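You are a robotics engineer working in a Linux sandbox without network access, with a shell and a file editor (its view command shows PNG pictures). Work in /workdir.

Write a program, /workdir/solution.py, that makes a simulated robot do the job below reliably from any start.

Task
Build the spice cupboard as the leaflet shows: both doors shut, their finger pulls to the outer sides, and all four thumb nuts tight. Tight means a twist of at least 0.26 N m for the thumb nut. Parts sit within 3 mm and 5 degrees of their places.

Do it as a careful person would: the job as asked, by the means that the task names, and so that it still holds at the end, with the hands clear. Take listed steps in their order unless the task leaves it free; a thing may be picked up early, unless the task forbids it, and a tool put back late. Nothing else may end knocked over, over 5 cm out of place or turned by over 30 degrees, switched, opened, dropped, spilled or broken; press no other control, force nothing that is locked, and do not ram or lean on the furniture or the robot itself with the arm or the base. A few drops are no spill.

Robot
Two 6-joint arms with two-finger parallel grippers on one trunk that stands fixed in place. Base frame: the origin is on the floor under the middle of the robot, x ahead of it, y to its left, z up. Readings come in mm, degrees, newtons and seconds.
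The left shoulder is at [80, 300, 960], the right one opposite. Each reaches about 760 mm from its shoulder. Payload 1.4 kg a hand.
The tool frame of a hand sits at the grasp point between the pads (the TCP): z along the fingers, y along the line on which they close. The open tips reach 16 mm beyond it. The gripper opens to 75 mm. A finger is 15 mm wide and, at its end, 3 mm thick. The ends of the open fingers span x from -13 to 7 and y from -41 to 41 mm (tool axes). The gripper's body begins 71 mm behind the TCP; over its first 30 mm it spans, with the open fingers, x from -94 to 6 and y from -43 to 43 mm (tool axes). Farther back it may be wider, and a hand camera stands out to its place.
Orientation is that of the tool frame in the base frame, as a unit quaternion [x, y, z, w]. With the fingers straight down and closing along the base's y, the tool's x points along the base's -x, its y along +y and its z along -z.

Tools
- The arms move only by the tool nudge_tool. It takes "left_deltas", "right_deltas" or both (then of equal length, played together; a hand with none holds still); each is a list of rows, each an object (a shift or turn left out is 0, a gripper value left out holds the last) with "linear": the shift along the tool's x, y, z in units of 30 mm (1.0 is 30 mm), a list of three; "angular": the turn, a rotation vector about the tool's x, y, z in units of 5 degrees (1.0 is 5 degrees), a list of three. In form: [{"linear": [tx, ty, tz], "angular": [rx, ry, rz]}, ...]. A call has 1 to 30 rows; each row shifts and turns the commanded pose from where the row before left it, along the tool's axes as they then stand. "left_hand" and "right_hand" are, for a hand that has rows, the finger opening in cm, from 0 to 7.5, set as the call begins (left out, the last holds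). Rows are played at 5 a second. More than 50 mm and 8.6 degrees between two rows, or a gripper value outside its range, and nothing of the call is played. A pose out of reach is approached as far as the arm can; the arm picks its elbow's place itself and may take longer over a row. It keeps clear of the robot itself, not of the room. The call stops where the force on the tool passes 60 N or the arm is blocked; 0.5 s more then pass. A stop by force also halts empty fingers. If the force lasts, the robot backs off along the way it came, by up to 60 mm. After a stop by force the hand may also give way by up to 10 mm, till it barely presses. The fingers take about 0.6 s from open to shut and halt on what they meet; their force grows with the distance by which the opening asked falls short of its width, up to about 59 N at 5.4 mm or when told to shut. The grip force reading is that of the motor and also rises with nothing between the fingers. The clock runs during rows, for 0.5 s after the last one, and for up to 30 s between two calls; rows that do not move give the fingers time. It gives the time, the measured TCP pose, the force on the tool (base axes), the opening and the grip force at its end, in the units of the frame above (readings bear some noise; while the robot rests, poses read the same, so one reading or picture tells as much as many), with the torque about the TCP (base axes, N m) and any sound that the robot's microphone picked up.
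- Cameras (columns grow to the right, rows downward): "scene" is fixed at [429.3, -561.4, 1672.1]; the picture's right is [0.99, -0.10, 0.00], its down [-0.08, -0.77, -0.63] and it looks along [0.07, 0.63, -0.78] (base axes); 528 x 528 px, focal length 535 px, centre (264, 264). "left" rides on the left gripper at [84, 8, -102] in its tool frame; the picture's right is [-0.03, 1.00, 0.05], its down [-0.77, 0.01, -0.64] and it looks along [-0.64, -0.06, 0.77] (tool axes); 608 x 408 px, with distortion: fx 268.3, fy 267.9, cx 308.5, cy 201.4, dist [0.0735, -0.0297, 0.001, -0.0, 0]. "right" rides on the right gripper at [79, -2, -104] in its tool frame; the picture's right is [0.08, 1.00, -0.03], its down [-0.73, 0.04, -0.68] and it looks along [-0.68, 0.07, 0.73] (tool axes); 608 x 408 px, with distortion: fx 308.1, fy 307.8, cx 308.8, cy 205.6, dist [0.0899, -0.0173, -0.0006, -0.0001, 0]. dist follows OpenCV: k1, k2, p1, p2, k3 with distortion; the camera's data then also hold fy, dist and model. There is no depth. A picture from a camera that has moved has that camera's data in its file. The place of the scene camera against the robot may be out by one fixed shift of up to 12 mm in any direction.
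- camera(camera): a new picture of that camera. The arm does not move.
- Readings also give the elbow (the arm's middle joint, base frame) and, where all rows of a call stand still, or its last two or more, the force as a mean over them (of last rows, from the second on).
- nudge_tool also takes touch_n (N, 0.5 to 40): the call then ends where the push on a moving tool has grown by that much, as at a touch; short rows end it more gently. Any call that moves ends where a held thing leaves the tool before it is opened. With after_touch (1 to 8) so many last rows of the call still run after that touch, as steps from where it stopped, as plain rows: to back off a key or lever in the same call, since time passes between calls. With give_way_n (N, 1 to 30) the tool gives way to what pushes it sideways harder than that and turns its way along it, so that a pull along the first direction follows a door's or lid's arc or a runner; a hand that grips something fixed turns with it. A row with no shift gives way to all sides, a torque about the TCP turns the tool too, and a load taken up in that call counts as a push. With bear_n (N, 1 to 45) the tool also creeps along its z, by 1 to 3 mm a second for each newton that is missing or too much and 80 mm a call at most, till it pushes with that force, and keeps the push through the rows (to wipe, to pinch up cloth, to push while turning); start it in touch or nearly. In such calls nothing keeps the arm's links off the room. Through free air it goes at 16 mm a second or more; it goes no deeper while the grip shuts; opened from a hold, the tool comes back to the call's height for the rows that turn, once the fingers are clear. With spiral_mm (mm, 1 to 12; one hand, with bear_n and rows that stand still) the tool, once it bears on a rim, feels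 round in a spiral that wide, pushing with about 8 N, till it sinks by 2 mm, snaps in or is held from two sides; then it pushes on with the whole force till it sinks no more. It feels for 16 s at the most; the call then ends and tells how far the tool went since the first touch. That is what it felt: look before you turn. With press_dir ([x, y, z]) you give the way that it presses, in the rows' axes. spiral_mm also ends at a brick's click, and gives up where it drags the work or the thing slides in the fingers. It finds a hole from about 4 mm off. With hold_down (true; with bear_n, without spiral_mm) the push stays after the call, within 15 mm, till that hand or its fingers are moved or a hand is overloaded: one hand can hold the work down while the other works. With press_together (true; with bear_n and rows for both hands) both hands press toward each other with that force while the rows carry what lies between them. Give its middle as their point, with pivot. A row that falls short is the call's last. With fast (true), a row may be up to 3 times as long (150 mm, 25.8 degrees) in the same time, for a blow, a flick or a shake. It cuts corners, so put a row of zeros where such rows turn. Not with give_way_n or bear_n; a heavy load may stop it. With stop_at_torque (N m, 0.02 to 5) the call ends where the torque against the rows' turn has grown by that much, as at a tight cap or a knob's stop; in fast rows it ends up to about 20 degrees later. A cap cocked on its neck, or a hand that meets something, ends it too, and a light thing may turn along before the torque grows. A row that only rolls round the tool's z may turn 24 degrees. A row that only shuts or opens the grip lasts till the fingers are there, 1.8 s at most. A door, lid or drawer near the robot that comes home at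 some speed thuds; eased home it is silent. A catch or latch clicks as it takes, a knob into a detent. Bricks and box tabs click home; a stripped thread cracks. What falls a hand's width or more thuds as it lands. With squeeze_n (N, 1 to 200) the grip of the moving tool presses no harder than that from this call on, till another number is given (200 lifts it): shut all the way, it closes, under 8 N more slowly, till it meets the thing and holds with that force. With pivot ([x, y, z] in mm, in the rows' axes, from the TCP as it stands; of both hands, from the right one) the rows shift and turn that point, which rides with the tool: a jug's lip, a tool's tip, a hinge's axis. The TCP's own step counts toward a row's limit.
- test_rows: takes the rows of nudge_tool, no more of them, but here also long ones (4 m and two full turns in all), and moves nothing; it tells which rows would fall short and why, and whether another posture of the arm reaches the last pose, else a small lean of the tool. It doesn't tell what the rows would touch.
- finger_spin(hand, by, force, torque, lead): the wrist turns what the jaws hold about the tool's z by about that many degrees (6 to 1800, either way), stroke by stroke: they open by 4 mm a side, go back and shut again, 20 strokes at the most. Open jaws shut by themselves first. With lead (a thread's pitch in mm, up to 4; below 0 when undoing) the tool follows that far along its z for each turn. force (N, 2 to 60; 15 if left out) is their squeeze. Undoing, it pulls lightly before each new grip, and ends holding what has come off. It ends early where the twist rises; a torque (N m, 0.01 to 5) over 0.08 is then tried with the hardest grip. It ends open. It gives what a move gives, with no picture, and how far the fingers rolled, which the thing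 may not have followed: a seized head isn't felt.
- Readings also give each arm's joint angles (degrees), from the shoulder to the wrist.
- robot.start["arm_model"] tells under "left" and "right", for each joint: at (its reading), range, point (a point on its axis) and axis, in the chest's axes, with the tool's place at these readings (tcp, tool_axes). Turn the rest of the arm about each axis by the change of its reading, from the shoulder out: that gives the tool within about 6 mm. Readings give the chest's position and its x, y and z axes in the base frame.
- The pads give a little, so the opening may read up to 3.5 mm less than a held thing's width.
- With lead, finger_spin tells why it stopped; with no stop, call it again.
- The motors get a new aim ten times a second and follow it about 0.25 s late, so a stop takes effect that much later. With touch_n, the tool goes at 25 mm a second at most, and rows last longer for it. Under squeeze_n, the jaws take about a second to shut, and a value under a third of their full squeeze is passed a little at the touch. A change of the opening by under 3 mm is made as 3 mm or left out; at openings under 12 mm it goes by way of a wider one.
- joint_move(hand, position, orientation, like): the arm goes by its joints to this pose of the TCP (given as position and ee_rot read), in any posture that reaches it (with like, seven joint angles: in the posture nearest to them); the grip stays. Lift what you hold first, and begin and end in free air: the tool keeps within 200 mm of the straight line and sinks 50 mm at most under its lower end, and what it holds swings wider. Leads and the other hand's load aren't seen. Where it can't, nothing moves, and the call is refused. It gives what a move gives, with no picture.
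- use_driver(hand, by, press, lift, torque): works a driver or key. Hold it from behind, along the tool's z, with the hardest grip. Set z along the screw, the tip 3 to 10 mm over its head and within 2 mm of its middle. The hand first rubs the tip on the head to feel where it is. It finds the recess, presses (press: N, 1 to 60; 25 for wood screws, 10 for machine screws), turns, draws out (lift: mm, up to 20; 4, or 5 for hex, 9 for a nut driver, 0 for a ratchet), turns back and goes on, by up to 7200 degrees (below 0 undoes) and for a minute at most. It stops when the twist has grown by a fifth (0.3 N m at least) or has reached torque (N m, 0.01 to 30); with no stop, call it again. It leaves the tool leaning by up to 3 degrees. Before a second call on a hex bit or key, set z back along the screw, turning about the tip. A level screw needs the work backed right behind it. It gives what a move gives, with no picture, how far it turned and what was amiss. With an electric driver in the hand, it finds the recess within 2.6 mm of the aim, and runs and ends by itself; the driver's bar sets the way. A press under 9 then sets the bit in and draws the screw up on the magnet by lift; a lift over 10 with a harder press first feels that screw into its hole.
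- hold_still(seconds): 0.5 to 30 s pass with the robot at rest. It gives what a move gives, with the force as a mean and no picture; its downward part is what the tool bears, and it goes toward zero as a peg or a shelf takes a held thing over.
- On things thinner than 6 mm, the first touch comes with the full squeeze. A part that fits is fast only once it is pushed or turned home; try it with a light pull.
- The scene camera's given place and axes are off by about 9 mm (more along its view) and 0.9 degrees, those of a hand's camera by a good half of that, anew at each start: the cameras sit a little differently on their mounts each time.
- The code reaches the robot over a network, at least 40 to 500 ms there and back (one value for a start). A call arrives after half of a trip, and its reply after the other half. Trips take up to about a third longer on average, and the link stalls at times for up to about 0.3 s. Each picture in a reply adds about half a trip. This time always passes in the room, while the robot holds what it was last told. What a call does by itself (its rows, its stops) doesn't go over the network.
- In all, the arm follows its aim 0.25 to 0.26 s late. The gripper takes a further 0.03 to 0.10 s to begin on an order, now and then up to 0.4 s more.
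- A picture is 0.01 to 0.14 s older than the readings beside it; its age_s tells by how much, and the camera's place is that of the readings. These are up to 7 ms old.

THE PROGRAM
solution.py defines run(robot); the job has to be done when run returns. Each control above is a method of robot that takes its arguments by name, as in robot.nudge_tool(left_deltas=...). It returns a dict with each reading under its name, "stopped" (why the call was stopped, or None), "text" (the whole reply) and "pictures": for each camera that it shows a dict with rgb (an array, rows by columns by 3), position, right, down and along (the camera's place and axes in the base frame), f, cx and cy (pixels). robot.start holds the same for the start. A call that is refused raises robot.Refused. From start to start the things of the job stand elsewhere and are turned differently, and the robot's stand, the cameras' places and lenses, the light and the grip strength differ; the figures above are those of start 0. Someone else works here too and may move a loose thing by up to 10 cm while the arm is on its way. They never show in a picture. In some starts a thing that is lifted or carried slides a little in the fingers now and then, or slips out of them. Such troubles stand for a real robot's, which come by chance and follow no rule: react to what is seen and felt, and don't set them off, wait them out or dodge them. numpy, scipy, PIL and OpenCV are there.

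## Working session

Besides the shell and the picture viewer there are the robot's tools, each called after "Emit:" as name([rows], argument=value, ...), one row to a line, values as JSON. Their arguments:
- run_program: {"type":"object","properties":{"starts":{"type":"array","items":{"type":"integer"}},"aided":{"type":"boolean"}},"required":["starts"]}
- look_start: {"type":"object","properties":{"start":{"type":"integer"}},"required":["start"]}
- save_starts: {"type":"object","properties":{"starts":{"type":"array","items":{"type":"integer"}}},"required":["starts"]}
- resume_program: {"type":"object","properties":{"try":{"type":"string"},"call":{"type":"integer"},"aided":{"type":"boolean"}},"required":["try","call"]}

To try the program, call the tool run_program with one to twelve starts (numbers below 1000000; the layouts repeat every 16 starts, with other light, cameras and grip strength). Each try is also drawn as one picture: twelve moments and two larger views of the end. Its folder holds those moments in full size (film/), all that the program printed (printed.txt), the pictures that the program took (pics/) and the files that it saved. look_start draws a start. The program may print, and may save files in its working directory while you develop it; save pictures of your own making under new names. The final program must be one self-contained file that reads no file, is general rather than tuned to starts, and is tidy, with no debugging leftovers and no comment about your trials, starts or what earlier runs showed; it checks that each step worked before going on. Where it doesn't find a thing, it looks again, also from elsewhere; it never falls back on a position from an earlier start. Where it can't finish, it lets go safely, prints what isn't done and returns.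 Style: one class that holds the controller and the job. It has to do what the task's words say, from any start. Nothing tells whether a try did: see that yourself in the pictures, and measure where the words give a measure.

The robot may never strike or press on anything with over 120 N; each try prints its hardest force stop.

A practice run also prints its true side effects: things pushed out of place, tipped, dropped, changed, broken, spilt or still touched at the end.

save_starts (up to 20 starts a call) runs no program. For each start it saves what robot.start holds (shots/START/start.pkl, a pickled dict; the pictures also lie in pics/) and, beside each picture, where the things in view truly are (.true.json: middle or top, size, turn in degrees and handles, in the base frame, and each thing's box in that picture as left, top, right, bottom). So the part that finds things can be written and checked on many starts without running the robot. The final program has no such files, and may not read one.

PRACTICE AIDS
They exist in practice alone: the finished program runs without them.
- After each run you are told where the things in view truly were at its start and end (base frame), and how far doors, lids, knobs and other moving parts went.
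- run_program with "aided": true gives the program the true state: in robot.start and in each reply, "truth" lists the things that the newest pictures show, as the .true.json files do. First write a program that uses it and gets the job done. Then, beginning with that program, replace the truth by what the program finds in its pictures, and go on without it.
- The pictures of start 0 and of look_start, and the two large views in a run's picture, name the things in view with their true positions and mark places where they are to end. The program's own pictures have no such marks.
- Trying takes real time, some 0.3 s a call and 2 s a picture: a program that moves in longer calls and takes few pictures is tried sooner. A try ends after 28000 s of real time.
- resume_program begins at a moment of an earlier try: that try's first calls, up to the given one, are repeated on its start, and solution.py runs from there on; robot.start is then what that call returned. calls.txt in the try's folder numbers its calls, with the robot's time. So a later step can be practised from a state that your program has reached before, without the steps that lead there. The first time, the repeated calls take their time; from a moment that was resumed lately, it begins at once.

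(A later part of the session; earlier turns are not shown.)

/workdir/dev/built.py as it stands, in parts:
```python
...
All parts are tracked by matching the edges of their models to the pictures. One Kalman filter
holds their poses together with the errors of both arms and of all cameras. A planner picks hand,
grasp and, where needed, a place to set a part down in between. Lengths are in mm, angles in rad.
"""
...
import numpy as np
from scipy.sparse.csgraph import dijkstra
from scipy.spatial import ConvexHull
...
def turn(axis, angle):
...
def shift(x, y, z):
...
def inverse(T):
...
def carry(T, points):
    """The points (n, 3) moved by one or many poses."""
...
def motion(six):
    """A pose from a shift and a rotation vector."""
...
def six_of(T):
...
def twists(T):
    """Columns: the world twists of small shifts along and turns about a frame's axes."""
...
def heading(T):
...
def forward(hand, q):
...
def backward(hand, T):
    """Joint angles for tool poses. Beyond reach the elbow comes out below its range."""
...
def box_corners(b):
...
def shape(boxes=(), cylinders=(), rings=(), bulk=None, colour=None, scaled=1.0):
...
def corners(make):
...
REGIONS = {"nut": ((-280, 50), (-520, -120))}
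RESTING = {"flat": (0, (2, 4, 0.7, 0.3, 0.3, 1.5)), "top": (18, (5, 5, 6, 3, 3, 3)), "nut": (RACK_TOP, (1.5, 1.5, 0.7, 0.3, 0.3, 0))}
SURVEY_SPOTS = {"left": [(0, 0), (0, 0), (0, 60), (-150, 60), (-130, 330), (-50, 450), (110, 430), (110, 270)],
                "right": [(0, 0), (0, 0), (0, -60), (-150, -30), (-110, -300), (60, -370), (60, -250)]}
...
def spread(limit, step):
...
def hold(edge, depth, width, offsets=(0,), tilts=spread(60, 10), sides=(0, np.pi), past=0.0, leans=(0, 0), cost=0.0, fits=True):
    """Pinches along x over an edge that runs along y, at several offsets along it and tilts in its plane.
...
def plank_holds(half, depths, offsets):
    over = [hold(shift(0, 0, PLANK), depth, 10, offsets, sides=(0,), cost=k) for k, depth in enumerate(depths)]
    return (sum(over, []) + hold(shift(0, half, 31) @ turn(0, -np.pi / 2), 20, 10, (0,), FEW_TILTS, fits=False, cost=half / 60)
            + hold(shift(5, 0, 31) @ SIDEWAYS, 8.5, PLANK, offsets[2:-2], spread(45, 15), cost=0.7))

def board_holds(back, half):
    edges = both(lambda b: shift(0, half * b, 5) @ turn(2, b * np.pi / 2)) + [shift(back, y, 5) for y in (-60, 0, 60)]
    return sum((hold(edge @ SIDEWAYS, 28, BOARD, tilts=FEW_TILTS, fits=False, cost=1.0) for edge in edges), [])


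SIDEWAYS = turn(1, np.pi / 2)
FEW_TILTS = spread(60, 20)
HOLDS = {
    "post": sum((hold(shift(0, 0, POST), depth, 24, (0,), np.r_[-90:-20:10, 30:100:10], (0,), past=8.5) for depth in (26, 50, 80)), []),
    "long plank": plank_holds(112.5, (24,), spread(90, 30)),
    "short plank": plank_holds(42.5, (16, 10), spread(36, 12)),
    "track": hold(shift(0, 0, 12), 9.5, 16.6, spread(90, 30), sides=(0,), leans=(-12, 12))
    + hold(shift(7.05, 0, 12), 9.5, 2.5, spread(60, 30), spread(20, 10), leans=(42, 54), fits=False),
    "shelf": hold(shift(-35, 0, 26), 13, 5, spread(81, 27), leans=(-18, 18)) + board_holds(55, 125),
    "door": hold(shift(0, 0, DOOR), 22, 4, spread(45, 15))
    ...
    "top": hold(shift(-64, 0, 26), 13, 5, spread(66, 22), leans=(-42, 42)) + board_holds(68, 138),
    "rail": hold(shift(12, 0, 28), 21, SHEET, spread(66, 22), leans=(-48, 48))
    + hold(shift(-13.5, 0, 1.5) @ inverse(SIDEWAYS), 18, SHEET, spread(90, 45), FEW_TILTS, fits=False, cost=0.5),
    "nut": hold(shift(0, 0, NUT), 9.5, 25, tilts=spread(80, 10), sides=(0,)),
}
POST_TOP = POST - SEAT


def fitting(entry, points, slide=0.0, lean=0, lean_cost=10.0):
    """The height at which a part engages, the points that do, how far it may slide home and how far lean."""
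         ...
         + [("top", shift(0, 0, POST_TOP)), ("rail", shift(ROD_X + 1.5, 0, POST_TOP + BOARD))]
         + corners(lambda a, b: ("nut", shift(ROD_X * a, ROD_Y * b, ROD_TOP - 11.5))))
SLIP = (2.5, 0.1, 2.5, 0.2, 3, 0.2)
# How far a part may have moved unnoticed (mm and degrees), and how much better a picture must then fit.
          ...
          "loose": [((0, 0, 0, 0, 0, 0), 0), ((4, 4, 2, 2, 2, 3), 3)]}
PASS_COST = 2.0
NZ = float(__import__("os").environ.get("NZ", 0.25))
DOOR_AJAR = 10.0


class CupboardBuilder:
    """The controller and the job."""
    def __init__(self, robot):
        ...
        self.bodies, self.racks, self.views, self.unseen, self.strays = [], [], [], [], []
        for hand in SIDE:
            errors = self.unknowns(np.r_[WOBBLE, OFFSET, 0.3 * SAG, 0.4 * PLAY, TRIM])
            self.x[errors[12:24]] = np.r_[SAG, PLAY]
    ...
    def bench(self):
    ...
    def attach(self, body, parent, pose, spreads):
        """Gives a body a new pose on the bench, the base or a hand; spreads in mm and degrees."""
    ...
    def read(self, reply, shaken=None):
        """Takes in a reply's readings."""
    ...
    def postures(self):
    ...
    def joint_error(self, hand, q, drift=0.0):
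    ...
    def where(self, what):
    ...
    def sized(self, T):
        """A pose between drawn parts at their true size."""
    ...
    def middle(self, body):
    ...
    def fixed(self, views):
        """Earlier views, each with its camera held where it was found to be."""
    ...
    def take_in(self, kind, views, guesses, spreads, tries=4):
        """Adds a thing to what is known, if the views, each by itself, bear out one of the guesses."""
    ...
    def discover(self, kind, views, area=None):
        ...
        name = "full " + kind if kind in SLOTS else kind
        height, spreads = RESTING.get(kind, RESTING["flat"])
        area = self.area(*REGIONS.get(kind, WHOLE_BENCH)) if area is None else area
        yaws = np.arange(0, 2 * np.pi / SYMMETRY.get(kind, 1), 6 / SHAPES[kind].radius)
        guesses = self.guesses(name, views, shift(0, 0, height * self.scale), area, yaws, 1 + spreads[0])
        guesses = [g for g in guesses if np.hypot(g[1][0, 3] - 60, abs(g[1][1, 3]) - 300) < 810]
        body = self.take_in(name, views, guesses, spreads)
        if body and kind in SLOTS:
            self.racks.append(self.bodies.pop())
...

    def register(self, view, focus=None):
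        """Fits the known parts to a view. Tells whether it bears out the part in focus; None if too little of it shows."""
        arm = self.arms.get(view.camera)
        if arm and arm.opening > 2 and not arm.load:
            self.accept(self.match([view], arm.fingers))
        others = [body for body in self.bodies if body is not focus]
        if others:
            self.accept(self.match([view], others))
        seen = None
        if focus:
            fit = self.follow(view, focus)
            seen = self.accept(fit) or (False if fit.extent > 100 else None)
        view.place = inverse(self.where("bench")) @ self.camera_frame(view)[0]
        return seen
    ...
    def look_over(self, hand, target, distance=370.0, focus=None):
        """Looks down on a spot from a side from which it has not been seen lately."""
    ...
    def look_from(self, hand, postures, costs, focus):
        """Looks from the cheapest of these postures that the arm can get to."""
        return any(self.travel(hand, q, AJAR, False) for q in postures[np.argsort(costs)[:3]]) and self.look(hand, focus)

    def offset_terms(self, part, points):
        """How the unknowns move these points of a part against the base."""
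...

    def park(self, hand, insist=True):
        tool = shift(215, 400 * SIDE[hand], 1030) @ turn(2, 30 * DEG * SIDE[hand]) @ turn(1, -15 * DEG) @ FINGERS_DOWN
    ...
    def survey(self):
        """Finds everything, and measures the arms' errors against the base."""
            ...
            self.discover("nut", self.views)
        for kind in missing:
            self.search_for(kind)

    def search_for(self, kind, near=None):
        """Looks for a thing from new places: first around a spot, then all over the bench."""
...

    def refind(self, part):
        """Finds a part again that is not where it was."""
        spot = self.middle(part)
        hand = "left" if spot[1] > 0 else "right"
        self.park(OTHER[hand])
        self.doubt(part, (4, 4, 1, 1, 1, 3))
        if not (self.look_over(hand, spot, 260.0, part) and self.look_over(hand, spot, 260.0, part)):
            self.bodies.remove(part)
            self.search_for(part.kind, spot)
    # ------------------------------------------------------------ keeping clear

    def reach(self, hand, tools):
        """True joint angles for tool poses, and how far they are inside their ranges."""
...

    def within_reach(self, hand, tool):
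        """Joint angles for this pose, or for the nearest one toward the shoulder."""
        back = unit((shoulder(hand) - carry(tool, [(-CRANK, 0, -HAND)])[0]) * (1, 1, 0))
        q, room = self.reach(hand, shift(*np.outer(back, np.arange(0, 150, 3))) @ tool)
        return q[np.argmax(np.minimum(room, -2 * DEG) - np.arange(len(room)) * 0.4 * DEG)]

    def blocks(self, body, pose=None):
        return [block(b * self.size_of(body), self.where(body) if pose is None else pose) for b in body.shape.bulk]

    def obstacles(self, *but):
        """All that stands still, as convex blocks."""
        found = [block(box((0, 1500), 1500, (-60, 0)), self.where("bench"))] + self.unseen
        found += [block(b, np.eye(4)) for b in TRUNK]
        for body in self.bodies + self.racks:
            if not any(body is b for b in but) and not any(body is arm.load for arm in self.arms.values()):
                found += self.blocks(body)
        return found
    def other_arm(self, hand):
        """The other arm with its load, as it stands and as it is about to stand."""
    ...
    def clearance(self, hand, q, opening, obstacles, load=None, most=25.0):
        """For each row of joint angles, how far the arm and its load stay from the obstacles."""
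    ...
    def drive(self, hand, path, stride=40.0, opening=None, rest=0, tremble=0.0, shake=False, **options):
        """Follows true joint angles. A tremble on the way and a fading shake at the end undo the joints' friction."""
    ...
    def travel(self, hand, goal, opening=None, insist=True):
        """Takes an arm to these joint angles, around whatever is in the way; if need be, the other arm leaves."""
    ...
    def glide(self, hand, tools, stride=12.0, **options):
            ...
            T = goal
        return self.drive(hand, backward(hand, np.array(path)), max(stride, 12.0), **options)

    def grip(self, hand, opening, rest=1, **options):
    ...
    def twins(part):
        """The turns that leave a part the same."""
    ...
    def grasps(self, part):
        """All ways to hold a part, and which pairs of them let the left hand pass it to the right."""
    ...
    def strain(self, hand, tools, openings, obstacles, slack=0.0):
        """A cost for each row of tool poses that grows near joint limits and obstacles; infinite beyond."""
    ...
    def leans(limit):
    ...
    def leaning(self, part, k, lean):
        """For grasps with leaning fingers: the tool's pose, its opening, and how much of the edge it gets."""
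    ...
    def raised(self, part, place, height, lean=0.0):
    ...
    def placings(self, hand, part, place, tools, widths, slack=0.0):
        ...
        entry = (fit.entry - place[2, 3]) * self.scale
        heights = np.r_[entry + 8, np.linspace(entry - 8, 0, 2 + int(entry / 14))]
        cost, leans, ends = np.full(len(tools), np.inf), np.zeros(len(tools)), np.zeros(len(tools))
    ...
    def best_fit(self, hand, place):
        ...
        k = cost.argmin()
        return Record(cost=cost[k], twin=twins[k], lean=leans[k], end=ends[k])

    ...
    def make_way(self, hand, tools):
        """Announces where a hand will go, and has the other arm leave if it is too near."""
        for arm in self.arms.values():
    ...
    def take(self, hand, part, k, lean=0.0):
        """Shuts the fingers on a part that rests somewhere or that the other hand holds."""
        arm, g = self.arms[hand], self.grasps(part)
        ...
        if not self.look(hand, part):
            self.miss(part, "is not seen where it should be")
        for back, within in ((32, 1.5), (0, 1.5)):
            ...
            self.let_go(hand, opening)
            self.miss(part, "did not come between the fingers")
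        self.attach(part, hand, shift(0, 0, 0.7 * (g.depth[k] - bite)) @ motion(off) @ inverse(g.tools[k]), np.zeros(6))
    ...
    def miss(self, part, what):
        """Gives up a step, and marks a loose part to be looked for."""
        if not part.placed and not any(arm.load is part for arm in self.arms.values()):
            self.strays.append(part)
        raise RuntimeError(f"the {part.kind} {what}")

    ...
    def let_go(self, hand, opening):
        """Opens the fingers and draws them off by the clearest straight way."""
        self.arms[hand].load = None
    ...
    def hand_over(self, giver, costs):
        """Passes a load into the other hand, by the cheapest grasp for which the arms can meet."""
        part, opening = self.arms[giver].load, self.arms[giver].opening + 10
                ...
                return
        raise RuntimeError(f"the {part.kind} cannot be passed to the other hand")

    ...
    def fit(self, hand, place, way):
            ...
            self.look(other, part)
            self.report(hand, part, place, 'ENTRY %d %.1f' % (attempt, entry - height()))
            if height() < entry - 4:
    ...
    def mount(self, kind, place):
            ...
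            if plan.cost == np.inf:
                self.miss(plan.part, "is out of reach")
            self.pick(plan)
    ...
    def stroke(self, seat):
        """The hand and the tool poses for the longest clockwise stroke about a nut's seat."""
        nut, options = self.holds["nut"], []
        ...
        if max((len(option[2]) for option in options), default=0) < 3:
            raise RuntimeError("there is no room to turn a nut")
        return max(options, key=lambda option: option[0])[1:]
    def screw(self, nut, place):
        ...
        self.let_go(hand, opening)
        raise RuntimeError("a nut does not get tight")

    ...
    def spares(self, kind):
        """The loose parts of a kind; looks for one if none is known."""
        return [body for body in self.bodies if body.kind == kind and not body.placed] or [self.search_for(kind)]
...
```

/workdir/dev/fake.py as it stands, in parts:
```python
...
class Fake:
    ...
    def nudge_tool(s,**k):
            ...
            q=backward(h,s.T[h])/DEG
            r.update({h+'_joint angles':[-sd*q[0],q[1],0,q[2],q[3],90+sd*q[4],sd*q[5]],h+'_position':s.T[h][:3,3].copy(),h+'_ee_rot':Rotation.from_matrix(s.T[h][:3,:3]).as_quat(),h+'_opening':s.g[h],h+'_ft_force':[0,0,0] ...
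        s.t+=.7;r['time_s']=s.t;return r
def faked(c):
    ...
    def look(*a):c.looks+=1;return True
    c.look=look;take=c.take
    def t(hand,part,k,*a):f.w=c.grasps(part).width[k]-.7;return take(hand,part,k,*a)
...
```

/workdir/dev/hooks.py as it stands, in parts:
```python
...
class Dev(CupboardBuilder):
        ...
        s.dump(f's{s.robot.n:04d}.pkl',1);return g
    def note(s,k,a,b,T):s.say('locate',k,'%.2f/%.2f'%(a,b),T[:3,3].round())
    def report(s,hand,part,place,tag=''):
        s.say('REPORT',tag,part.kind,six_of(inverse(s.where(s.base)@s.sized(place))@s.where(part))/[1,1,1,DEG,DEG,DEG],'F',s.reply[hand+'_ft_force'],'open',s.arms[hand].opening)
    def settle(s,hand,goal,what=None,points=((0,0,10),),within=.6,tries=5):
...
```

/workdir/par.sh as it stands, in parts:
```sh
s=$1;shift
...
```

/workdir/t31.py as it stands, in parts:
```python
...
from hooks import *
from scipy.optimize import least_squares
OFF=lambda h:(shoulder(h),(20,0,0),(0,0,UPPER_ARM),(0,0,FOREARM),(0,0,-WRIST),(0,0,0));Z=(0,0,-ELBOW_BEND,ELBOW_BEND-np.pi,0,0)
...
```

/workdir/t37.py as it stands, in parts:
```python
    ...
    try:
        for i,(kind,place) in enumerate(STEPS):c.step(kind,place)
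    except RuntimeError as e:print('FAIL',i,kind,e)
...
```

```bash
cd /workdir && cat > e3.py <<'E'
import sys;sys.path.insert(0,'dev')
from ed import *
sub('PASS_COST = 2.0\nNZ = float(__import__("os").environ.get("NZ", 0.25))','PASS_COST = 2.0')
sub('NZ *','0.25 *')
sub('from scipy.sparse.csgraph import dijkstra','from scipy.optimize import least_squares')
sub('''A planner picks hand,
grasp and, where needed, a place to set a part down in between. Lengths are in mm, angles in rad.''','''A planner picks hand and
grasp and, where needed, passes a part from hand to hand. While one hand fits a part, the camera of
the other one watches. Lengths are in mm, angles in rad.''')
put('holder','')
put('follow','''
    def follow(self, views, part):
        """Fits one part to the views, doubting its pose only as far as they call for.

        Tells whether they bear the part out; None if too little of it shows.
        """
        before, fits = self.P, []
        for spreads, price in DOUBTS["held" if self.in_hand(part) else "placed" if part.placed else "loose"]:
            self.P = before.copy()
            self.doubt(part, spreads)
            fits.append(self.match(views, [part]))
            fits[-1].support -= price
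            if fits[-1].quality > 0.85:
                break
        self.P, best = before, max(fits, key=lambda fit: fit.support)
        self.note_ladder(fits)
        return True if self.accept(best) else False if best.extent > 100 else None
''')
put('register','''
    def register(self, view, focus=None):
        """Fits the parts at rest to a view, and then follows the part in focus."""
        arm = self.arms.get(view.camera)
        if arm and arm.opening > 2 and not arm.load:
            self.accept(self.match([view], arm.fingers))
        others = [body for body in self.bodies if body is not focus and not self.in_hand(body)]
        if others:
            self.accept(self.match([view], others))
        seen = focus and self.follow([view], focus)
        view.place = inverse(self.where("bench")) @ self.camera_frame(view)[0]
        return seen
''')
put('note','')
put('doubt','''
    def in_hand(self, body):
        return any(arm.load is body for arm in self.arms.values())

    def doubt(self, body, spreads):
        """Adds doubt to a body's pose; to a held body's along the axes of the tool."""
        M = twists(inverse(body.pose) if self.in_hand(body) else np.eye(4)) * np.r_[spreads[:3], np.multiply(spreads[3:], DEG)]
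        self.P[np.ix_(body.index, body.index)] += M @ M.T

    def redraw(self, body, twin):
        """Describes a symmetric body in axes that are turned by one of its symmetries."""
        M, index = twists(twin), body.index
        body.pose, self.x[index] = body.pose @ inverse(twin), M @ self.x[index]
        self.P[index] = M @ self.P[index]
        self.P[:, index] = self.P[:, index] @ M.T
''')
sub('''and not any(body is arm.load for arm in self.arms.values()):''','''and not self.in_hand(body):''')
sub('''        return any(self.travel(hand, q, AJAR, False) for q in postures[np.argsort(costs)[:3]]) and self.look(hand, focus)''',
'''        there = any(self.travel(hand, q, AJAR, False) for q in postures[np.argsort(costs)[:3]])
        return self.look(hand, focus) if there else None''')
sub('''    def park(self, hand, insist=True):''','''    def unsure(self, part, points):
        terms = self.offset_terms(part, points)
        return np.sqrt(np.diag(terms @ self.P @ terms.T).max())

    def size_up(self, hand, part, points, within):
        """Watches the other hand's load from as many sides as it takes to know these points of it."""
        for _ in range(4):
            seen = self.watch(hand, part, points)
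            if seen is False:
                self.doubt(part, SLIP)
            elif seen and self.unsure(part, points) < within:
                break
            within *= 1.3
        return seen

    def park(self, hand, insist=True):''')
sub('SLIP = (2.5, 0.1, 2.5, 0.2, 3, 0.2)','SLIP = (5, 0.5, 5, 0.5, 12, 0.5)')
put('refind','''
    def refind(self, part):
        """Finds a part again that is not where it was."""
        spot = self.middle(part)
        hand = "left" if spot[1] > 0 else "right"
        self.park(OTHER[hand])
        if part.parent not in self.racks or not all(self.look_over(hand, spot, 260.0, part) for _ in range(2)):
            self.bodies.remove(part)
            self.search_for(part.kind, spot)
''')
sub('''        height, spreads = RESTING.get(kind, RESTING["flat"])
''','''        rests, spreads = RESTING.get(kind, RESTING["flat"])
''')
sub('''        yaws = np.arange(0, 2 * np.pi / SYMMETRY.get(kind, 1), 6 / SHAPES[kind].radius)
        guesses = self.guesses(name, views, shift(0, 0, height * self.scale), area, yaws, 1 + spreads[0])
        guesses = [g for g in guesses if np.hypot(g[1][0, 3] - 60, abs(g[1][1, 3]) - 300) < 810]
        body = self.take_in(name, views, guesses, spreads)
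''','''        yaws = np.arange(0, 2 * np.pi / (2 if kind == "post" else SYMMETRY.get(kind, 1)), 6 / SHAPES[kind].radius)
        guesses = [(score, T) for rest in rests for score, T in self.guesses(name, views, self.sized(rest), area, yaws, 1 + spreads[0])
                   if np.hypot(T[0, 3] - 60, abs(T[1, 3]) - 300) < 810]
        body = self.take_in(name, views, sorted(guesses, key=lambda g: -g[0]), spreads)
''')
sub('''        rests, spreads = RESTING.get(kind, RESTING["flat"])
        area = self.area(*REGIONS.get(kind, WHOLE_BENCH)) if area is None else area
''','''        rests, spreads = RESTING.get(kind, RESTING["flat"])
        if area is None:
            rests, area = rests[:1], self.area(*REGIONS.get(kind, WHOLE_BENCH))
''')
sub('''RESTING = {"flat": (0, (2, 4, 0.7, 0.3, 0.3, 1.5)), "top": (18, (5, 5, 6, 3, 3, 3)), "nut": (RACK_TOP, (1.5, 1.5, 0.7, 0.3, 0.3, 0))}
''','''SIDEWAYS = turn(1, np.pi / 2)
# How loose things rest on the bench, the usual way first, and how exact a first guess is (mm and degrees).
RESTING = {"flat": ([np.eye(4)], (2, 4, 0.7, 0.3, 0.3, 1.5)), "top": (shift(0, 0, (18, 6)), (5, 5, 6, 3, 3, 3)),
           "nut": (shift(0, 0, (RACK_TOP, 0)), (1.5, 1.5, 0.7, 0.3, 0.3, 0)),
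           **{kind: ([shift(0, 0, SHAPES[kind].bounds[1, 0]) @ SIDEWAYS], (1.5, 3, 3, 2, 0.5, 0.5))
              for kind in ("post", "long plank", "short plank", "door")}}
''')
sub('''SIDEWAYS = turn(1, np.pi / 2)
FEW_TILTS''','''FEW_TILTS''')
put('within_reach','''
    def within_reach(self, hand, tool):
        """Joint angles for this pose or, beyond a joint's range, for one that is rather turned than shifted."""
        q, load = backward(hand, tool), self.arms[hand].load
        error = self.joint_error(hand, q.clip(JOINT_LOW, JOINT_HIGH)) * (1, 1, 0, 1, 1, 1)
        low, high = JOINT_LOW - JOINT_SPARE / 2 + error, JOINT_HIGH + JOINT_SPARE / 2 + error
        if ((q > low) & (q < high)).all():
            return q
        points = carry(inverse(self.held(hand)), FITS[load.kind].points) if load else np.zeros((1, 3))

        def off(angles):
            T = inverse(tool) @ forward(hand, angles)
            return np.r_[(carry(T, points) - points).ravel(), 50 * six_of(T)[3:]]

        return least_squares(off, q.clip(low, high), bounds=(low, high), max_nfev=20).x
''')
sub('''return self.drive(hand, backward(hand, np.array(path)), max(stride, 12.0), **options)''','''return self.drive(hand, [self.within_reach(hand, T) for T in path], max(stride, 12.0), **options)''')
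sub('''         + corners(lambda a, b: ("nut", shift(ROD_X * a, ROD_Y * b, ROD_TOP - 11.5))))''','''         + corners(lambda a, b: ("nut", shift(ROD_X * a, ROD_Y * b, POST_TOP + BOARD + SHEET * (a > 0) + THREAD))))''')
sub('''POST_TOP = POST - SEAT
''','''POST_TOP = POST - SEAT
# A nut starts this far over its seat and sinks 1 mm a turn. The twist to be read (N m) allows for the joints' friction.
THREAD, TIGHT, TIGHT_ENOUGH = 6.0, 0.52, 0.44
''')
sub('''DOOR_AJAR = 10.0''','''DOOR_AJAR = 10.0
SEAT_LIMITS = np.array([2.8, 2.3, 2.0])''')
# holds
sub('''(0,), past=8.5) for depth in (26, 50, 80)), []),''','''(0,), past=8.5) for depth in (26, 50, 80)), [])
    + hold(shift(0, 0, POST), 100, 24, (0,), (-90, 90), (0,), fits=False, cost=1.0),''')
sub('''sides=(0,), leans=(-12, 12))
''','''sides=(0,), leans=(-12, 12))
    + hold(shift(0, 0, 12), 9.5, 16.6, spread(90, 45), spread(20, 10), (0,), leans=(-24, 24), fits=False, cost=0.5)
''')
sub('''tilts=FEW_TILTS, fits=False, cost=1.0) for edge in edges), [])''','''tilts=FEW_TILTS, leans=(-36, 36), fits=False, cost=1.0) for edge in edges), [])''')
sub('''leans=(-48, 48))
''','''leans=(-48, 48))
    + hold(shift(12, 0, 28), 15, SHEET, spread(66, 33), FEW_TILTS, leans=(-48, 48), cost=1.0)
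''')
sub('''tilts=spread(80, 10), sides=(0,)),''','''tilts=spread(80, 10), sides=(0,))
    + hold(shift(12.5, 0, NUT / 2) @ SIDEWAYS, 10, NUT, tilts=spread(30, 30), fits=False, cost=1.0),''')
E
python e3.py
cat > src/50_job.py <<'E'

    # ------------------------------------------------------------ handling

    def make_way(self, hand, tools):
        """Announces where a hand will go, and has the other arm leave if it is too near."""
        for arm in self.arms.values():
            arm.ahead = []
        ahead = np.array([self.within_reach(hand, tool) for tool in tools])
        if self.clearance(hand, ahead, 40, self.other_arm(hand), self.arms[hand].load, 40.0).min() < 35:
            self.park(OTHER[hand])
        self.arms[hand].ahead = list(ahead)

    def lowest(self, part):
        return min(tips[:, 2].min() for _, tips in self.blocks(part))

    def take(self, hand, part, k, lean=0.0):
        """Shuts the fingers on a part that rests somewhere or that the other hand holds."""
        arm, g = self.arms[hand], self.grasps(part)
        _, opening, bite = self.leaning(part, k, lean)

        def tool(back):
            return self.leaning(part, k, lean)[0] @ shift(0, 0, -back)

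        self.travel(hand, self.within_reach(hand, tool(70)), opening)
        if self.look(hand, part) is False:
            self.miss(part, "is not seen where it should be")
        for back in (32, 0):
            self.settle(hand, shift(0, 0, 5 * abs(lean)) @ tool(back), within=1.5, tries=3)
            if self.look(hand, part) is False:
                self.let_go(hand, opening)
                self.miss(part, "has moved away")
        self.settle(hand, tool(0), within=1.0, tries=3)
        off = six_of(inverse(self.where(hand)) @ tool(0)) * (1, 0, 1, 0, 1, 0)
        if abs(lean) > 10 * DEG:
            self.glide(hand, [shift(0, 0, -12 * abs(lean)) @ tool(0)], shake=True)
        self.grip(hand, 0, rest=3, squeeze_n=200)
        self.say('gripped', arm.opening, g.width[k], off)
        if not max(0.7, g.width[k] - 4) < arm.opening < g.width[k] + 3 + 12 * abs(lean):
            self.let_go(hand, max(opening, arm.opening + 10))
            self.miss(part, "did not come between the fingers")
        arm.load, arm.firm, self.arms[OTHER[hand]].load = part, g.fits[k], None
        self.attach(part, hand, shift(0, 0, 0.7 * (g.depth[k] - bite)) @ motion(off) @ inverse(g.tools[k]), np.zeros(6))
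        self.doubt(part, np.array((1, 0.3, 1, 0.7, 1.5, 0.7)) * (1 + 4 * abs(lean)))

    def miss(self, part, what):
        """Gives up a step, and marks a loose part to be looked for."""
        if not part.placed and not self.in_hand(part):
            self.strays.append(part)
        raise RuntimeError(f"the {part.kind} {what}")

    def let_go(self, hand, opening):
        """Opens the fingers and draws them off by the clearest straight way."""
        self.arms[hand].load = None
        self.grip(hand, opening, rest=2)
        T, slants = self.where(hand), spread(80, 10) * DEG
        steps = np.linspace(6, 60, 10)
        tools = T @ shift(np.outer(np.sin(slants), steps), 0, -np.outer(np.cos(slants), steps))
        q, room = self.reach(hand, tools)
        gap = self.clearance(hand, q.reshape(-1, 6), opening, self.obstacles() + self.other_arm(hand)).reshape(room.shape)
        merit = gap.clip(None, 2).sum(1) + 0.3 * gap[:, -1] + room.clip(None, 0).sum(1) / DEG - np.abs(slants)
        self.drive(hand, q[merit.argmax()])
        self.arms[hand].ahead = []

    def lift(self, hand, rise):
        self.glide(hand, [shift(0, 0, rise) @ self.where(hand)], stride=8)

    def grab(self, parts, onward):
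        """Takes hold of the handiest of these parts. Gives the hand, and the height at which the part rested."""
        plan = self.best_pick(parts, onward)
        self.say('PLAN', plan.part.kind, plan.hand, plan.cost, plan.k, plan.lean / DEG)
        if plan.cost == np.inf:
            self.miss(plan.part, "is out of reach")
        self.make_way(plan.hand, self.leaning(plan.part, plan.k, plan.lean)[0] @ shift(0, 0, (-70, 0)))
        if not plan.part.placed:
            self.doubt(plan.part, (2, 2, 0.5, 0.5, 0.5, 1))
        rested = self.lowest(plan.part)
        self.take(plan.hand, plan.part, plan.k, plan.lean)
        return plan.hand, rested

    def hand_over(self, giver, costs):
        """Passes a load into the other hand, by the cheapest grasp for which the arms can meet."""
        part, opening = self.arms[giver].load, self.arms[giver].opening + 10
        for k in sorted(np.flatnonzero(costs < np.inf), key=costs.item)[:20]:
            q = self.meeting(giver, k)
            if q is not None:
                self.make_way(giver, [forward(giver, q)])
                self.travel(giver, q)
                self.arms[giver].ahead, planned = [], self.held(giver)
                self.size_up(OTHER[giver], part, self.grasps(part).foot[[k], :3, 3], 1.5)
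                self.say('PASS', k, costs[k], self.slid(giver, planned))
                if self.slid(giver, planned) < 6:
                    self.take(OTHER[giver], part, k)
                    self.let_go(giver, opening)
                return
        raise RuntimeError(f"the {part.kind} cannot be passed to the other hand")

    def slid(self, hand, held):
        """How far the load has been seen to move in the fingers since it was held so."""
        points = FITS[self.arms[hand].load.kind].points
        return np.linalg.norm(carry(held @ inverse(self.held(hand)), points) - points, axis=1).max()

    def set_down(self, hand):
        """Lays a load on a free spot of the bench."""
        arm, part = self.arms[hand], self.arms[hand].load
        x, y, yaw = self.rng.uniform((260, -500, -np.pi), (650, 500, np.pi), (3000, 3)).T
        tips = box_corners(part.shape.bounds * self.scale)
        for rest in sorted(turn(1, np.arange(4) * np.pi / 2), key=lambda T: np.ptp(carry(T, tips)[:, 2]).round()):
            tools = shift(x, y, self.bench + 3 - carry(rest, tips)[:, 2].min()) @ turn(2, yaw) @ rest @ self.held(hand)
            q, room = self.reach(hand, tools)
            gap = self.clearance(hand, q[room > 0], arm.opening + 8, self.obstacles(), part)
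            for tool in tools[room > 0][gap > 0][:5]:
                if self.travel(hand, self.within_reach(hand, shift(0, 0, 30) @ tool), insist=False):
                    self.settle(hand, shift(0, 0, -3) @ tool, within=1.5, tries=2)
                    self.attach(part, "bench", inverse(self.where("bench")) @ self.where(part), np.ones(6))
                    return self.let_go(hand, arm.opening + 8)
        raise RuntimeError(f"there is no room to lay the {part.kind} down")

    # ------------------------------------------------------------ fitting

    def station(self, way, height):
        """Where a part is to be at this height over its place. A door goes in ajar."""
        return self.raised(way.part, way.place, height, way.lean) @ shift(0, -DOOR_AJAR * (way.part.kind == "door"), 0)

    def offsets(self, part, pose):
        """How far the engaging points of a part are from where this pose has them, along the base's axes."""
        points = FITS[part.kind].points * self.scale
        return (carry(self.where(part), points) - carry(pose, points)) @ self.where(self.base)[:3, :3]

    def height(self, way):
        return self.offsets(way.part, self.station(way, 0))[:, 2].max()

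    def enter(self, hand, way):
        """Brings the load over its place and tries it in a few times. If it stays out, it is lifted clear again."""
        part, other, door = way.part, OTHER[hand], way.part.kind == "door"
        entry, points = (FITS[part.kind].entry - way.place[2, 3]) * self.scale, FITS[part.kind].points * self.scale
        clear = entry if door else (ROD_TOP - way.place[2, 3]) * self.scale

        def tool(height):
            return self.station(way, height) @ self.held(hand)

        above = shift(*-45 * self.where(self.base)[:3, 0]) @ tool(clear + 14) if door else tool(clear + 26)
        self.make_way(hand, [above, tool(entry), tool((entry + way.end) / 2), tool(way.end), tool(way.end) @ shift(0, 0, -60)])
        self.travel(hand, self.within_reach(hand, above))
        planned = self.held(hand)
        self.look(hand)
        if self.size_up(other, part, points, 0.8) is False or self.slid(hand, planned) > 6:
            self.say('NOTE slid %.0f' % self.slid(hand, planned))
            return False
        planned = self.held(hand)
        self.settle(hand, self.station(way, clear + 7), part, points, within=2.0, tries=3)
        for attempt in range(6):
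            aside = shift(0.5 * ((attempt + 1) // 2) * (-1) ** attempt, self.rng.normal(0, 0.2 * attempt), 0)
            hover = self.station(way, entry + 3.5) @ aside
            self.settle(hand, hover, part, points, within=1.5, tries=1)
            self.look(hand)
            seen = self.look(other, part) if attempt % 2 else self.size_up(other, part, points, 0.5)
            if seen is False or self.slid(hand, planned) > 4:
                self.say('NOTE hover', seen, '%.0f' % self.slid(hand, planned))
                break
            self.settle(hand, self.station(way, entry + 3.5) @ aside, part, points, within=0.9, tries=4)
            self.report(hand, part, way.place, 'hover')
            self.glide(hand, [self.station(way, entry - 9) @ aside @ self.held(hand)], stride=2.5, tremble=0.5, shake=True)
            seen = self.height(way) < entry - 2.5 and self.look(other, part) is not False
            self.report(hand, part, way.place, 'ENTRY %d %.1f' % (attempt, entry - self.height(way)))
            astray = np.abs(self.offsets(part, self.station(way, 0))[:, :2 - door]).max()
            if seen and self.height(way) < entry - 4 and astray < 3:
                return True
            self.lift(hand, entry + 6 - self.height(way))
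        self.lift(hand, clear + 26 - self.offsets(part, self.station(way, 0))[:, 2].min())
        return False

    def feel(self, hand, goal, radius):
        """Presses the load toward a pose while it circles and turns a little, so that it finds its way."""
        lever = max(35.0, np.abs(FITS[self.arms[hand].load.kind].points).max())
        t, phase = np.linspace(0, 1, 46), self.rng.uniform(0, 2 * np.pi, 2)
        r = radius * np.minimum(t / 0.7, 1) * np.minimum((1 - t) / 0.1, 1)
        poses = goal @ shift(r * np.cos(20 * t + phase[0]), r * np.sin(20 * t + phase[0]), 0)
        poses = poses @ turn(2, r / lever * np.sin(31 * t + phase[1]))
        self.drive(hand, backward(hand, poses @ self.held(hand)), tremble=0.7, shake=True)

    def shut(self, hand, way):
        """Slides the held door into its post, leaning it toward the middle of the slot."""
        home = self.raised(way.part, way.place, 0)
        for share in (0.6, 1.2, 0.2, 1.8):
            inward = shift(*self.where(self.base)[:3, 0] * -share * (way.place[0, 3] + ROD_X))
            self.glide(hand, inward @ home @ shift(0, (-DOOR_AJAR, 6), -1) @ self.held(hand), stride=2, tremble=0.6, shake=True)
            self.look(OTHER[hand], way.part)
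            self.say('NOTE shut', '%.1f' % self.offsets(way.part, home)[0, 1])
            if (inverse(home) @ self.where(way.part))[1, 3] > -2:
                return

    def lower(self, hand, way):
        """Takes an engaged load down to its place and lets go."""
        part, home = way.part, way.end == 0
        self.glide(hand, [self.station(way, way.end - 4 * home) @ self.held(hand)], stride=7, tremble=0.5, shake=True)
        for radius in (2.0, 3.0, 4.0):
            self.say('HEIGHT', self.height(way), way.end)
            if self.height(way) < way.end + (1.3 if home and part.kind == "post" else 4.5):
                break
            self.say('NOTE feel %.0f' % (self.height(way) - way.end))
            self.feel(hand, self.station(way, way.end - 3 * radius * home), radius)
        if part.kind == "door":
            self.shut(hand, way)
        self.report(hand, part, way.place, 'down')
        self.glide(hand, [self.where(hand)])
        self.seat(part, way.place)
        self.let_go(hand, self.arms[hand].opening + 8)

    def seat(self, part, place):
        """Expects a part at its place."""
        part.placed = True
        spreads = (0.5, 2.5, 1, 0.3, 2, 0.5) if part.kind == "door" else (0.5, 0.5, 1.5, 0.5, 0.7, 1)
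        self.attach(part, self.base, self.sized(place), spreads)

    def mount(self, kind, place):
        """Gets one part of this kind to its place, and gives that part."""
        parts = [arm.load for arm in self.arms.values() if arm.load] or self.spares(kind)
        onward = self.prospects(parts[0], place)
        if not self.in_hand(parts[0]):
            hand, rested = self.grab(parts, onward)
            self.lift(hand, 34 + max(0, rested - self.lowest(self.arms[hand].load)))
        for rounds in range(9):
            hand, arm = next(item for item in self.arms.items() if item[1].load)
            part, way = arm.load, self.best_fit(hand, place)
            costs = np.where(self.passable(part, hand, [self.held(hand)], [arm.opening])[0], onward[OTHER[hand]], np.inf)
            self.say('WAY', hand, way.cost, way.lean / DEG, way.end, costs.min())
            if way.cost < np.inf and way.cost + 20 * (not arm.firm) < costs.min() + PASS_COST + rounds / 2:
                self.redraw(part, way.twin)
                if self.enter(hand, way):
                    self.lower(hand, way)
                    return part
            else:
                self.hand_over(hand, costs)
        raise RuntimeError(f"the {kind} does not go in")

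    def misfit(self, part, place):
        """How far a fitted part is seen to be from its place, as a share of what is allowed."""
        points, views = (FITS[part.kind].points + UP * part.shape.bounds[1] * 0.7) * self.scale, []
        for moving in (False, True, True):
            for hand in SIDE:
                self.seat(part, place)
                self.watch(hand, part, points) if moving else self.look(hand, part)
                views += self.fixed(self.views[-1:])
            self.seat(part, place)
            seen = self.follow(views, part)
            off = np.abs(self.offsets(part, self.raised(part, place, 0)).mean(0) / SEAT_LIMITS).max() if seen else np.inf
            self.report('left', part, place, 'SEAT %s %.2f' % (seen, self.unsure(part, points)))
            if off < 1 and self.P[part.index[2], part.index[2]] < 0.6 ** 2 and self.unsure(part, points) < 0.7:
                break
        return off

    def check_seat(self, part, place):
        """Sees that a part sits right; if it does not, takes it again and works it home."""
        for left in (2, 1, 0):
            off = self.misfit(part, place)
            self.say('MISFIT', part.kind, off)
            if off == np.inf:
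                part.placed = False
                self.miss(part, "has not stayed at its place")
            if off < (1.0 if left and part.kind != "nut" else 1.6):
                return
            if left:
                hand = self.grab([part], dict.fromkeys(SIDE, self.grasps(part).cost))[0]
                self.lower(hand, Record(part=part, place=place, lean=0.0, end=0.0))
        raise RuntimeError(f"the {part.kind} does not sit right")

    # ------------------------------------------------------------ screwing

    def stroke(self, nut, seat):
        """The hand and the tool poses for the longest clockwise stroke about a nut's seat."""
        g, options, obstacles = self.grasps(nut), [], self.obstacles(nut)
        around = shift(*seat) @ turn(2, -np.arange(0, 720, 7.5) * DEG)
        for hand, k in itertools.product(SIDE, np.flatnonzero(g.fits[:len(HOLDS["nut"])])):
            tools = around @ g.tools[k]
            free = self.strain(hand, tools[:, None], np.full(len(tools), g.width[k] + 10), obstacles, -0.7) < np.inf
            for first, end in np.flatnonzero(np.diff(np.r_[0, free, 0])).reshape(-1, 2):
                spare = max(0, end - first - 25) // 2
                options.append((min(end - first, 25) / (1 + g.cost[k]), hand, tools[first + spare:end - spare]))
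        if max((len(option[2]) for option in options), default=0) < 3:
            raise RuntimeError("there is no room to turn a nut")
        return max(options, key=lambda option: option[0])[1:]

    def twist(self, hand, seat):
        """The torque on a hand about the upright through a seat."""
        lever = (self.where(hand)[:3, 3] - seat) / 1000
        return (self.reply[hand + "_ft_torque"] + np.cross(lever, self.reply[hand + "_ft_force"]))[2]

    def tighten(self, hand, seat, sweep):
        """Turns a nut on in small steps with the hardest grip. Gives the greatest twist that it took."""
        self.grip(hand, 0, rest=2, squeeze_n=200)
        start, most = self.where(hand), 0.0
        for angle in np.arange(2.5, min(sweep, 50), 2.5):
            self.glide(hand, [shift(*seat) @ turn(2, -angle * DEG) @ shift(*-seat) @ start])
            most = max(most, self.twist(hand, seat))
            self.say('TWIST', angle, heading(self.where(hand) @ inverse(start)) / DEG, self.reply[hand + "_ft_torque"], self.reply[hand + "_ft_force"], self.twist(hand, seat))
            if most > TIGHT or angle > 17 and most < 0.22:
                break
        self.glide(hand, [self.where(hand)])
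        return most

    def screw(self, nut, place):
        """Runs a nut down stroke by stroke with a light grip, and tightens it."""
        seat = self.raised(nut, place, -THREAD * self.scale)[:3, 3]
        hand, tools = self.stroke(nut, seat + 1.5 * UP)
        width, sweep = self.grasps(nut).width[0], 7.5 * (len(tools) - 1)
        self.say('SCREW', hand, sweep, np.arccos(-tools[0][2, 2]) / DEG)
        self.make_way(hand, np.r_[tools[::3], tools[-1:], tools[:1] @ shift(0, 0, -50)])
        self.travel(hand, self.within_reach(hand, tools[0] @ shift(0, 0, -45)), width + 10)
        self.look(hand, nut)
        self.settle(hand, tools[0] @ shift(0, 0, -22), within=1.5, tries=2)
        self.settle(hand, tools[0], within=1.0, tries=3)
        twists_met = []
        for turned in np.arange(sweep, (THREAD + 6) * 360, sweep) / 360:
            self.grip(hand, 0, squeeze_n=12)
            if self.arms[hand].opening < width - 6:
                break
            free = self.drive(hand, backward(hand, shift(0, 0, -2) @ tools)) and self.twist(hand, seat) < 0.15
            self.say('STROKE', self.arms[hand].opening, self.reply[hand + "_ft_torque"], self.reply[hand + "_ft_force"], six_of(inverse(tools[-1]) @ self.where(hand)) / [1, 1, 1, DEG, DEG, DEG])
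            self.grip(hand, width + 10)
            self.drive(hand, backward(hand, tools[::-1]))
            self.settle(hand, tools[0], within=3.5, tries=1)
            if turned > THREAD + (0.8 if free else -0.8):
                self.settle(hand, tools[0], within=1.2, tries=2)
                twists_met.append(self.tighten(hand, seat, sweep))
                self.say('NOTE tight %.1f %.2f' % (turned, twists_met[-1]))
                if max(twists_met) > (TIGHT if len(twists_met) < 3 else TIGHT_ENOUGH):
                    return self.let_go(hand, width + 10)
                self.grip(hand, width + 10)
                self.glide(hand, tools[:1])
        self.let_go(hand, width + 10)
        raise RuntimeError("a nut does not get tight")

    # ------------------------------------------------------------ the job

    def spares(self, kind):
        """The loose parts of a kind; looks for one if none is known."""
        return [body for body in self.bodies if body.kind == kind and not body.placed] or [self.search_for(kind)]

    def persist(self, action, *arguments):
        """Tries something again where it goes wrong, after looking for what has gone astray."""
        for left in range(4, -1, -1):
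            try:
                while self.strays:
                    self.refind(self.strays.pop())
                return action(*arguments)
            except (RuntimeError, self.robot.Refused) as trouble:
                self.say('TROUBLE', trouble)
                if not left:
                    raise

    def install(self, step):
        if not (step.part and step.part.placed):
            step.part = self.mount(step.kind, step.place)
        self.check_seat(step.part, step.place)

    def carry_out(self, step):
        self.persist(self.install, step)
        if step.kind == "nut":
            self.checkpoint('nut on')
            self.persist(self.screw, step.part, step.place)
        step.done = True

    def withdraw(self):
        """Lays down what is still held, and takes the hands away from the work."""
        for hand in sorted(SIDE, key=lambda hand: bool(self.arms[hand].load)):
            try:
                if self.arms[hand].load:
                    self.set_down(hand)
                self.park(hand)
            except (RuntimeError, self.robot.Refused) as trouble:
                print(f"The {hand} hand stays where it is: {trouble}.")

    def build(self):
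        try:
            self.survey()
            for step in self.steps:
                self.carry_out(step)
            for step in self.steps:
                if step.kind == "door" and self.misfit(step.part, step.place) > 1.3:
                    step.done = False
        except (RuntimeError, self.robot.Refused) as trouble:
            print(f"Stopped: {trouble}.")
        self.withdraw()
        left = [step.kind for step in self.steps if not step.done]
        print("Not done: " + ", ".join(left) + "." if left else "The cupboard is built.")


def run(robot):
    CupboardBuilder(robot).build()
E
cat > e4.py <<'E'
import sys;sys.path.insert(0,'dev')
from ed import *
sub('''return Record(cost=cost[k], twin=twins[k], lean=leans[k], end=ends[k])''','''return Record(part=part, place=place, cost=cost[k], twin=twins[k], lean=leans[k], end=ends[k])''')
sub('''        for hand in SIDE:
            errors = self.unknowns''','''        self.steps = [Record(kind=kind, place=place, part=None, done=False) for kind, place in STEPS]
        for hand in SIDE:
            errors = self.unknowns''')
sub('''        for kind in missing:
            self.search_for(kind)
''','''        for kind in missing:
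            self.search_for(kind)
        self.memory = 8
''')
E
python e4.py
python - <<'E'
s=open('/workdir/dev/hooks.py').read()
s=s.replace("    def note(s,k,a,b,T)","    def note_ladder(s,fits):s.ladder=[Record(quality=f.quality,extent=f.extent,support=f.support) for f in fits];k=int(np.argmax([f.support for f in fits]));s.__dict__.setdefault('fits',[]).extend(['*'*k]*(k>0))\n    def note(s,k,a,b,T)")
open('/workdir/dev/hooks.py','w').write(s)
s=open('/workdir/dev/fake.py').read()
s=s.replace("c.look=look;","c.look=look;c.follow=lambda *a:True;c.unsure=lambda *a:.1;")
open('/workdir/dev/fake.py','w').write(s)
s=open('/workdir/t37.py').read()
s=s.replace("c.step(kind,place)","c.carry_out(Record(kind=kind,place=place,part=None))")
open('/workdir/t37.py','w').write(s)
E
time bash par.sh t24.py
```

```text
0 24s pos:l|pos:r d51|pos:l|pos:r|lon:lr= d37|sho:lr= d24|sho:l d37|tra:l L-18 d12|she:l-6|lon:lr= d52|sho:lr= d21|sho:l|doo:lrl|doo:l|top:rlrl|rai:l-12rl L-18|nut:l|nut:rlr|nut:l|nut:r
1 26s pos:l d25|pos:r|pos:r|pos:r|lon:lr= d36|sho:lr= d36|sho:l d36|tra:l-6|she:l+12|lon:lr d11|sho:lr d11|sho:l|doo:lrl|doo:l|top:r+30|rai:l-18r|nut:l|nut:r|nut:r|nut:r
2 26s pos:l|pos:r d13|pos:l|pos:r|lon:lr= d37|sho:lr= d37|sho:l d49|tra:l+42rl L-12 d12|she:l-6 L-6|lon:lrl d11|sho:lr= d21|sho:l d11|doo:lrl|doo:l|top:rl|rai:l-12 L-12|nut:l|nut:r|nut:l|nut:r
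3 27s pos:l|pos:r|pos:l|pos:r|lon:lr= d35|sho:lr= d24|sho:lr= d35|TRA:X(>lr)|she:l-6|lon:l d20|sho:lr|sho:l d10|doo:lrl|doo:l|top:r|rai:l-18 L-12|nut:l d-0|nut:r d-0|nut:r|nut:r
4 26s pos:l|pos:r|pos:r|pos:r|lon:lr= d36|sho:r d72|sho:l d36|tra:l+6 L-12 d12|she:r-6|lon:lr= d51|sho:lr= d20|sho:lr d20|doo:lrl|doo:l|top:r-6|rai:l+12 L-24|nut:l d-0|nut:r d-0|nut:r|nut:r
5 24s pos:l|pos:l|pos:l|pos:r|lon:l|sho:lr= d51|sho:lr= d38|tra:lr L-18 d13|she:l+6|lon:l|sho:lr d11|sho:lrl|doo:l|doo:l|top:l-12|rai:l|nut:l|nut:l|nut:l|nut:r
6 25s pos:l d25|pos:r d25|pos:rl|pos:r|lon:lr= d40|sho:lr= d40|sho:l d40|tra:l+6|she:l-6|lon:lr= d34|sho:lr d11|sho:l|doo:lrl|doo:l|top:r-12l|rai:l-24 L-24|nut:l|nut:r|nut:r|nut:r
7 24s pos:l d13|pos:r|pos:rl|pos:r|lon:lr= d38|sho:lr= d25|sho:l d51|tra:l+6 L-24 d13|she:r-6lr|lon:lr= d44|sho:lr d11|sho:l|doo:lrlr|doo:l|top:r|RAI:X(>r)|nut:l|nut:r|nut:r|nut:r
8 26s pos:l|pos:r|pos:l|pos:r|lon:lr d59|sho:l d59|sho:l d24|tra:l-18rl L-12 d12|she:r-6|lon:lr|sho:l|sho:l d10|doo:l|doo:l|top:r-12l|rai:l-30rlr|nut:l d-0|nut:r d-0|nut:r|nut:r
9 26s pos:l|pos:r|pos:l|pos:r|lon:l d35|sho:lr= d24|sho:lrl d24|tra:l L-12 d12|she:l-6|lon:lrl|sho:lr|sho:lr|doo:lrl|doo:l|top:r-12l|rai:l-12|nut:l d-0|nut:r d-0|nut:r|nut:r
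10 25s pos:l d26|pos:r d13|pos:l|pos:r|lon:lr= d36|sho:r d73|sho:l d24|tra:l+42rl L-6|she:r-6|lon:lr d11|sho:lr d11|sho:l|doo:lrl|doo:l|top:rlr|rai:l-24r L-6|nut:l|nut:r|nut:r|nut:r
11 25s pos:l d13|pos:l|pos:l|pos:r|lon:lr= d37|sho:l d37|sho:l d37|tra:l|she:l|lon:lrl|sho:lr= d12|sho:l d23|doo:l|doo:l|top:r|rai:l-24 L-12|nut:l|nut:r|nut:l|nut:r
12 26s pos:l|pos:l|pos:l|pos:r|lon:l d12|sho:lr= d49|sho:lr= d37|tra:l L-12 d12|she:l-6|lon:l|sho:lr d10|sho:lrl|doo:lrl|doo:l|top:l-12|rai:l|nut:l|nut:l|nut:l|nut:r
13 25s pos:l|pos:r|pos:l|pos:r|lon:l d36|sho:lr= d24|sho:lr= d36|tra:l L-12 d12|she:r-6|lon:l|sho:lr|sho:lr|doo:lrl|doo:l|top:r|rai:l+6|nut:l|nut:r|nut:r|nut:r
14 25s pos:l|pos:l|pos:l|pos:l|lon:l|sho:l d25|sho:l d74|tra:l d12|she:l|lon:l|sho:lr= d21|sho:lrl|doo:l|doo:l|top:rl|rai:l+18|nut:l|nut:l|nut:l|nut:r
15 24s pos:l d13|pos:r d13|pos:r|pos:r|lon:l d61|sho:lr= d37|sho:lr= d37|tra:l|she:l-6|lon:l|sho:lr|sho:lrl|doo:lrl|doo:l|top:r-12l|rai:l+6|nut:l|nut:r|nut:r|nut:r
real	3m31.436s
user	6m58.140s
sys	0m0.654s
```

```bash
cd /workdir && python - <<'E'
import sys;sys.path.insert(0,'dev')
from ed import *
sub('np.linspace(entry - 8, 0,','np.linspace(max(entry - 8, 0), 0,')
E
cat > t48.py <<'E'
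from t45 import *
for n,i in ((3,7),(7,15)):
    c=upto(n,i);part=[b for b in c.bodies if b.kind==STEPS[i][0]][0];g=c.grasps(part);print(n,c.middle(part),c.bench,heading(c.where(part))/DEG);ob=c.obstacles(part.kind=='track' and part)
    for lean in np.array(spread(54,6))*DEG:
        rows=np.flatnonzero((g.leans[:,0]<=lean/DEG+1)&(lean/DEG-13<=g.leans[:,1]))
        if not len(rows):continue
        T,op,bite=c.leaning(part,rows,lean);T=shift(0,0,2)@T
        q,room=c.reach('left',np.stack([T,T@shift(0,0,-45),shift(0,0,26)@T],1))
        for k in np.argsort(-room.min(1))[:2]:
          if room[k].min()>-6*DEG:
            who=min(c.bodies+c.racks,key=lambda b:c.clearance('left',q[k],op[k],c.blocks(b)).min()+99*(b is part and n==3)).kind
            print(round(lean/DEG),rows[k],g.width[rows[k]].round(),g.depth[rows[k]].round(),room[k]/DEG,(q[k,0]/DEG).round(),c.clearance('left',q[k],op[k],ob),who,c.clearance('left',q[k],op[k],ob[:1]).min().round(1))
E
python t48.py; python t44.py 3 7
```

```text
3 [783.   367.   727.36] 721.711613448852 170.0
42 136 2.0 9.0 [-1.21 27.64  0.8 ] [ 2. 87. 28. 21. 12. 81.] [-25.18  -1.26 -22.64] leaflet 1.3
42 163 2.0 9.0 [-4.22 17.76 -0.81] [ -1.  90.  22.  26.  -6. -97.] [-0.73 25.   15.72] track 1.0
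48 136 2.0 9.0 [17.57 30.62 19.26] [ 2. 80. 47.  3. 11. 82.] [-23.46   3.15 -19.29] leaflet 1.3
48 163 2.0 9.0 [15.52 18.24 17.39] [ -1.  82.  45.   6.  -7. -96.] [-1.03 24.55 15.78] track 1.1
54 136 2.0 9.0 [27.31 29.9  29.34] [  2.  78.  56. -10.  10.  83.] [-20.98   5.55 -16.76] leaflet 1.1
54 131 2.0 9.0 [23.21 31.63 25.42] [ 5. 80. 52. -9.  8. 81.] [-0.75  8.35 -0.34] track 1.1
7 [784.02 286.83 743.33] 728.6309588108167 -160.92737422058335
36 218 3.0 15.0 [-2.79 21.34 -2.66] [  9.  86.  26.  27. -33. -80.] [ 0.17 20.43  9.86] rail 13.1
36 93 3.0 21.0 [-3.51 20.43 -2.63] [  9.  88.  22.  28. -33. -80.] [ 0.17 20.33  3.82] rail 7.0
42 218 3.0 15.0 [17.75 33.18 18.41] [  8.  77.  47.   9. -32. -81.] [-0.46 22.61 10.03] rail 13.2
42 94 3.0 21.0 [16.88 35.55 17.38] [  5.  77.  46.  11. -20. -79.] [-0.55 23.97  3.88] rail 7.1
48 218 3.0 15.0 [28.61 32.56 29.67] [  8.  74.  58.  -4. -32. -82.] [-0.71 23.49 10.04] rail 13.2
48 94 3.0 21.0 [28.48 34.79 29.43] [  5.  74.  57.  -3. -19. -80.] [-0.81 23.7   3.9 ] rail 7.1
54 219 3.0 15.0 [34.89 36.08 36.05] [  2.  72.  64. -12.  -6. -80.] [-0.91 25.    9.63] rail 12.8
54 95 3.0 21.0 [33.93 36.05 35.23] [  2.  73.  63. -12.  -6. -80.] [-0.91 24.84  3.59] rail 6.8
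```

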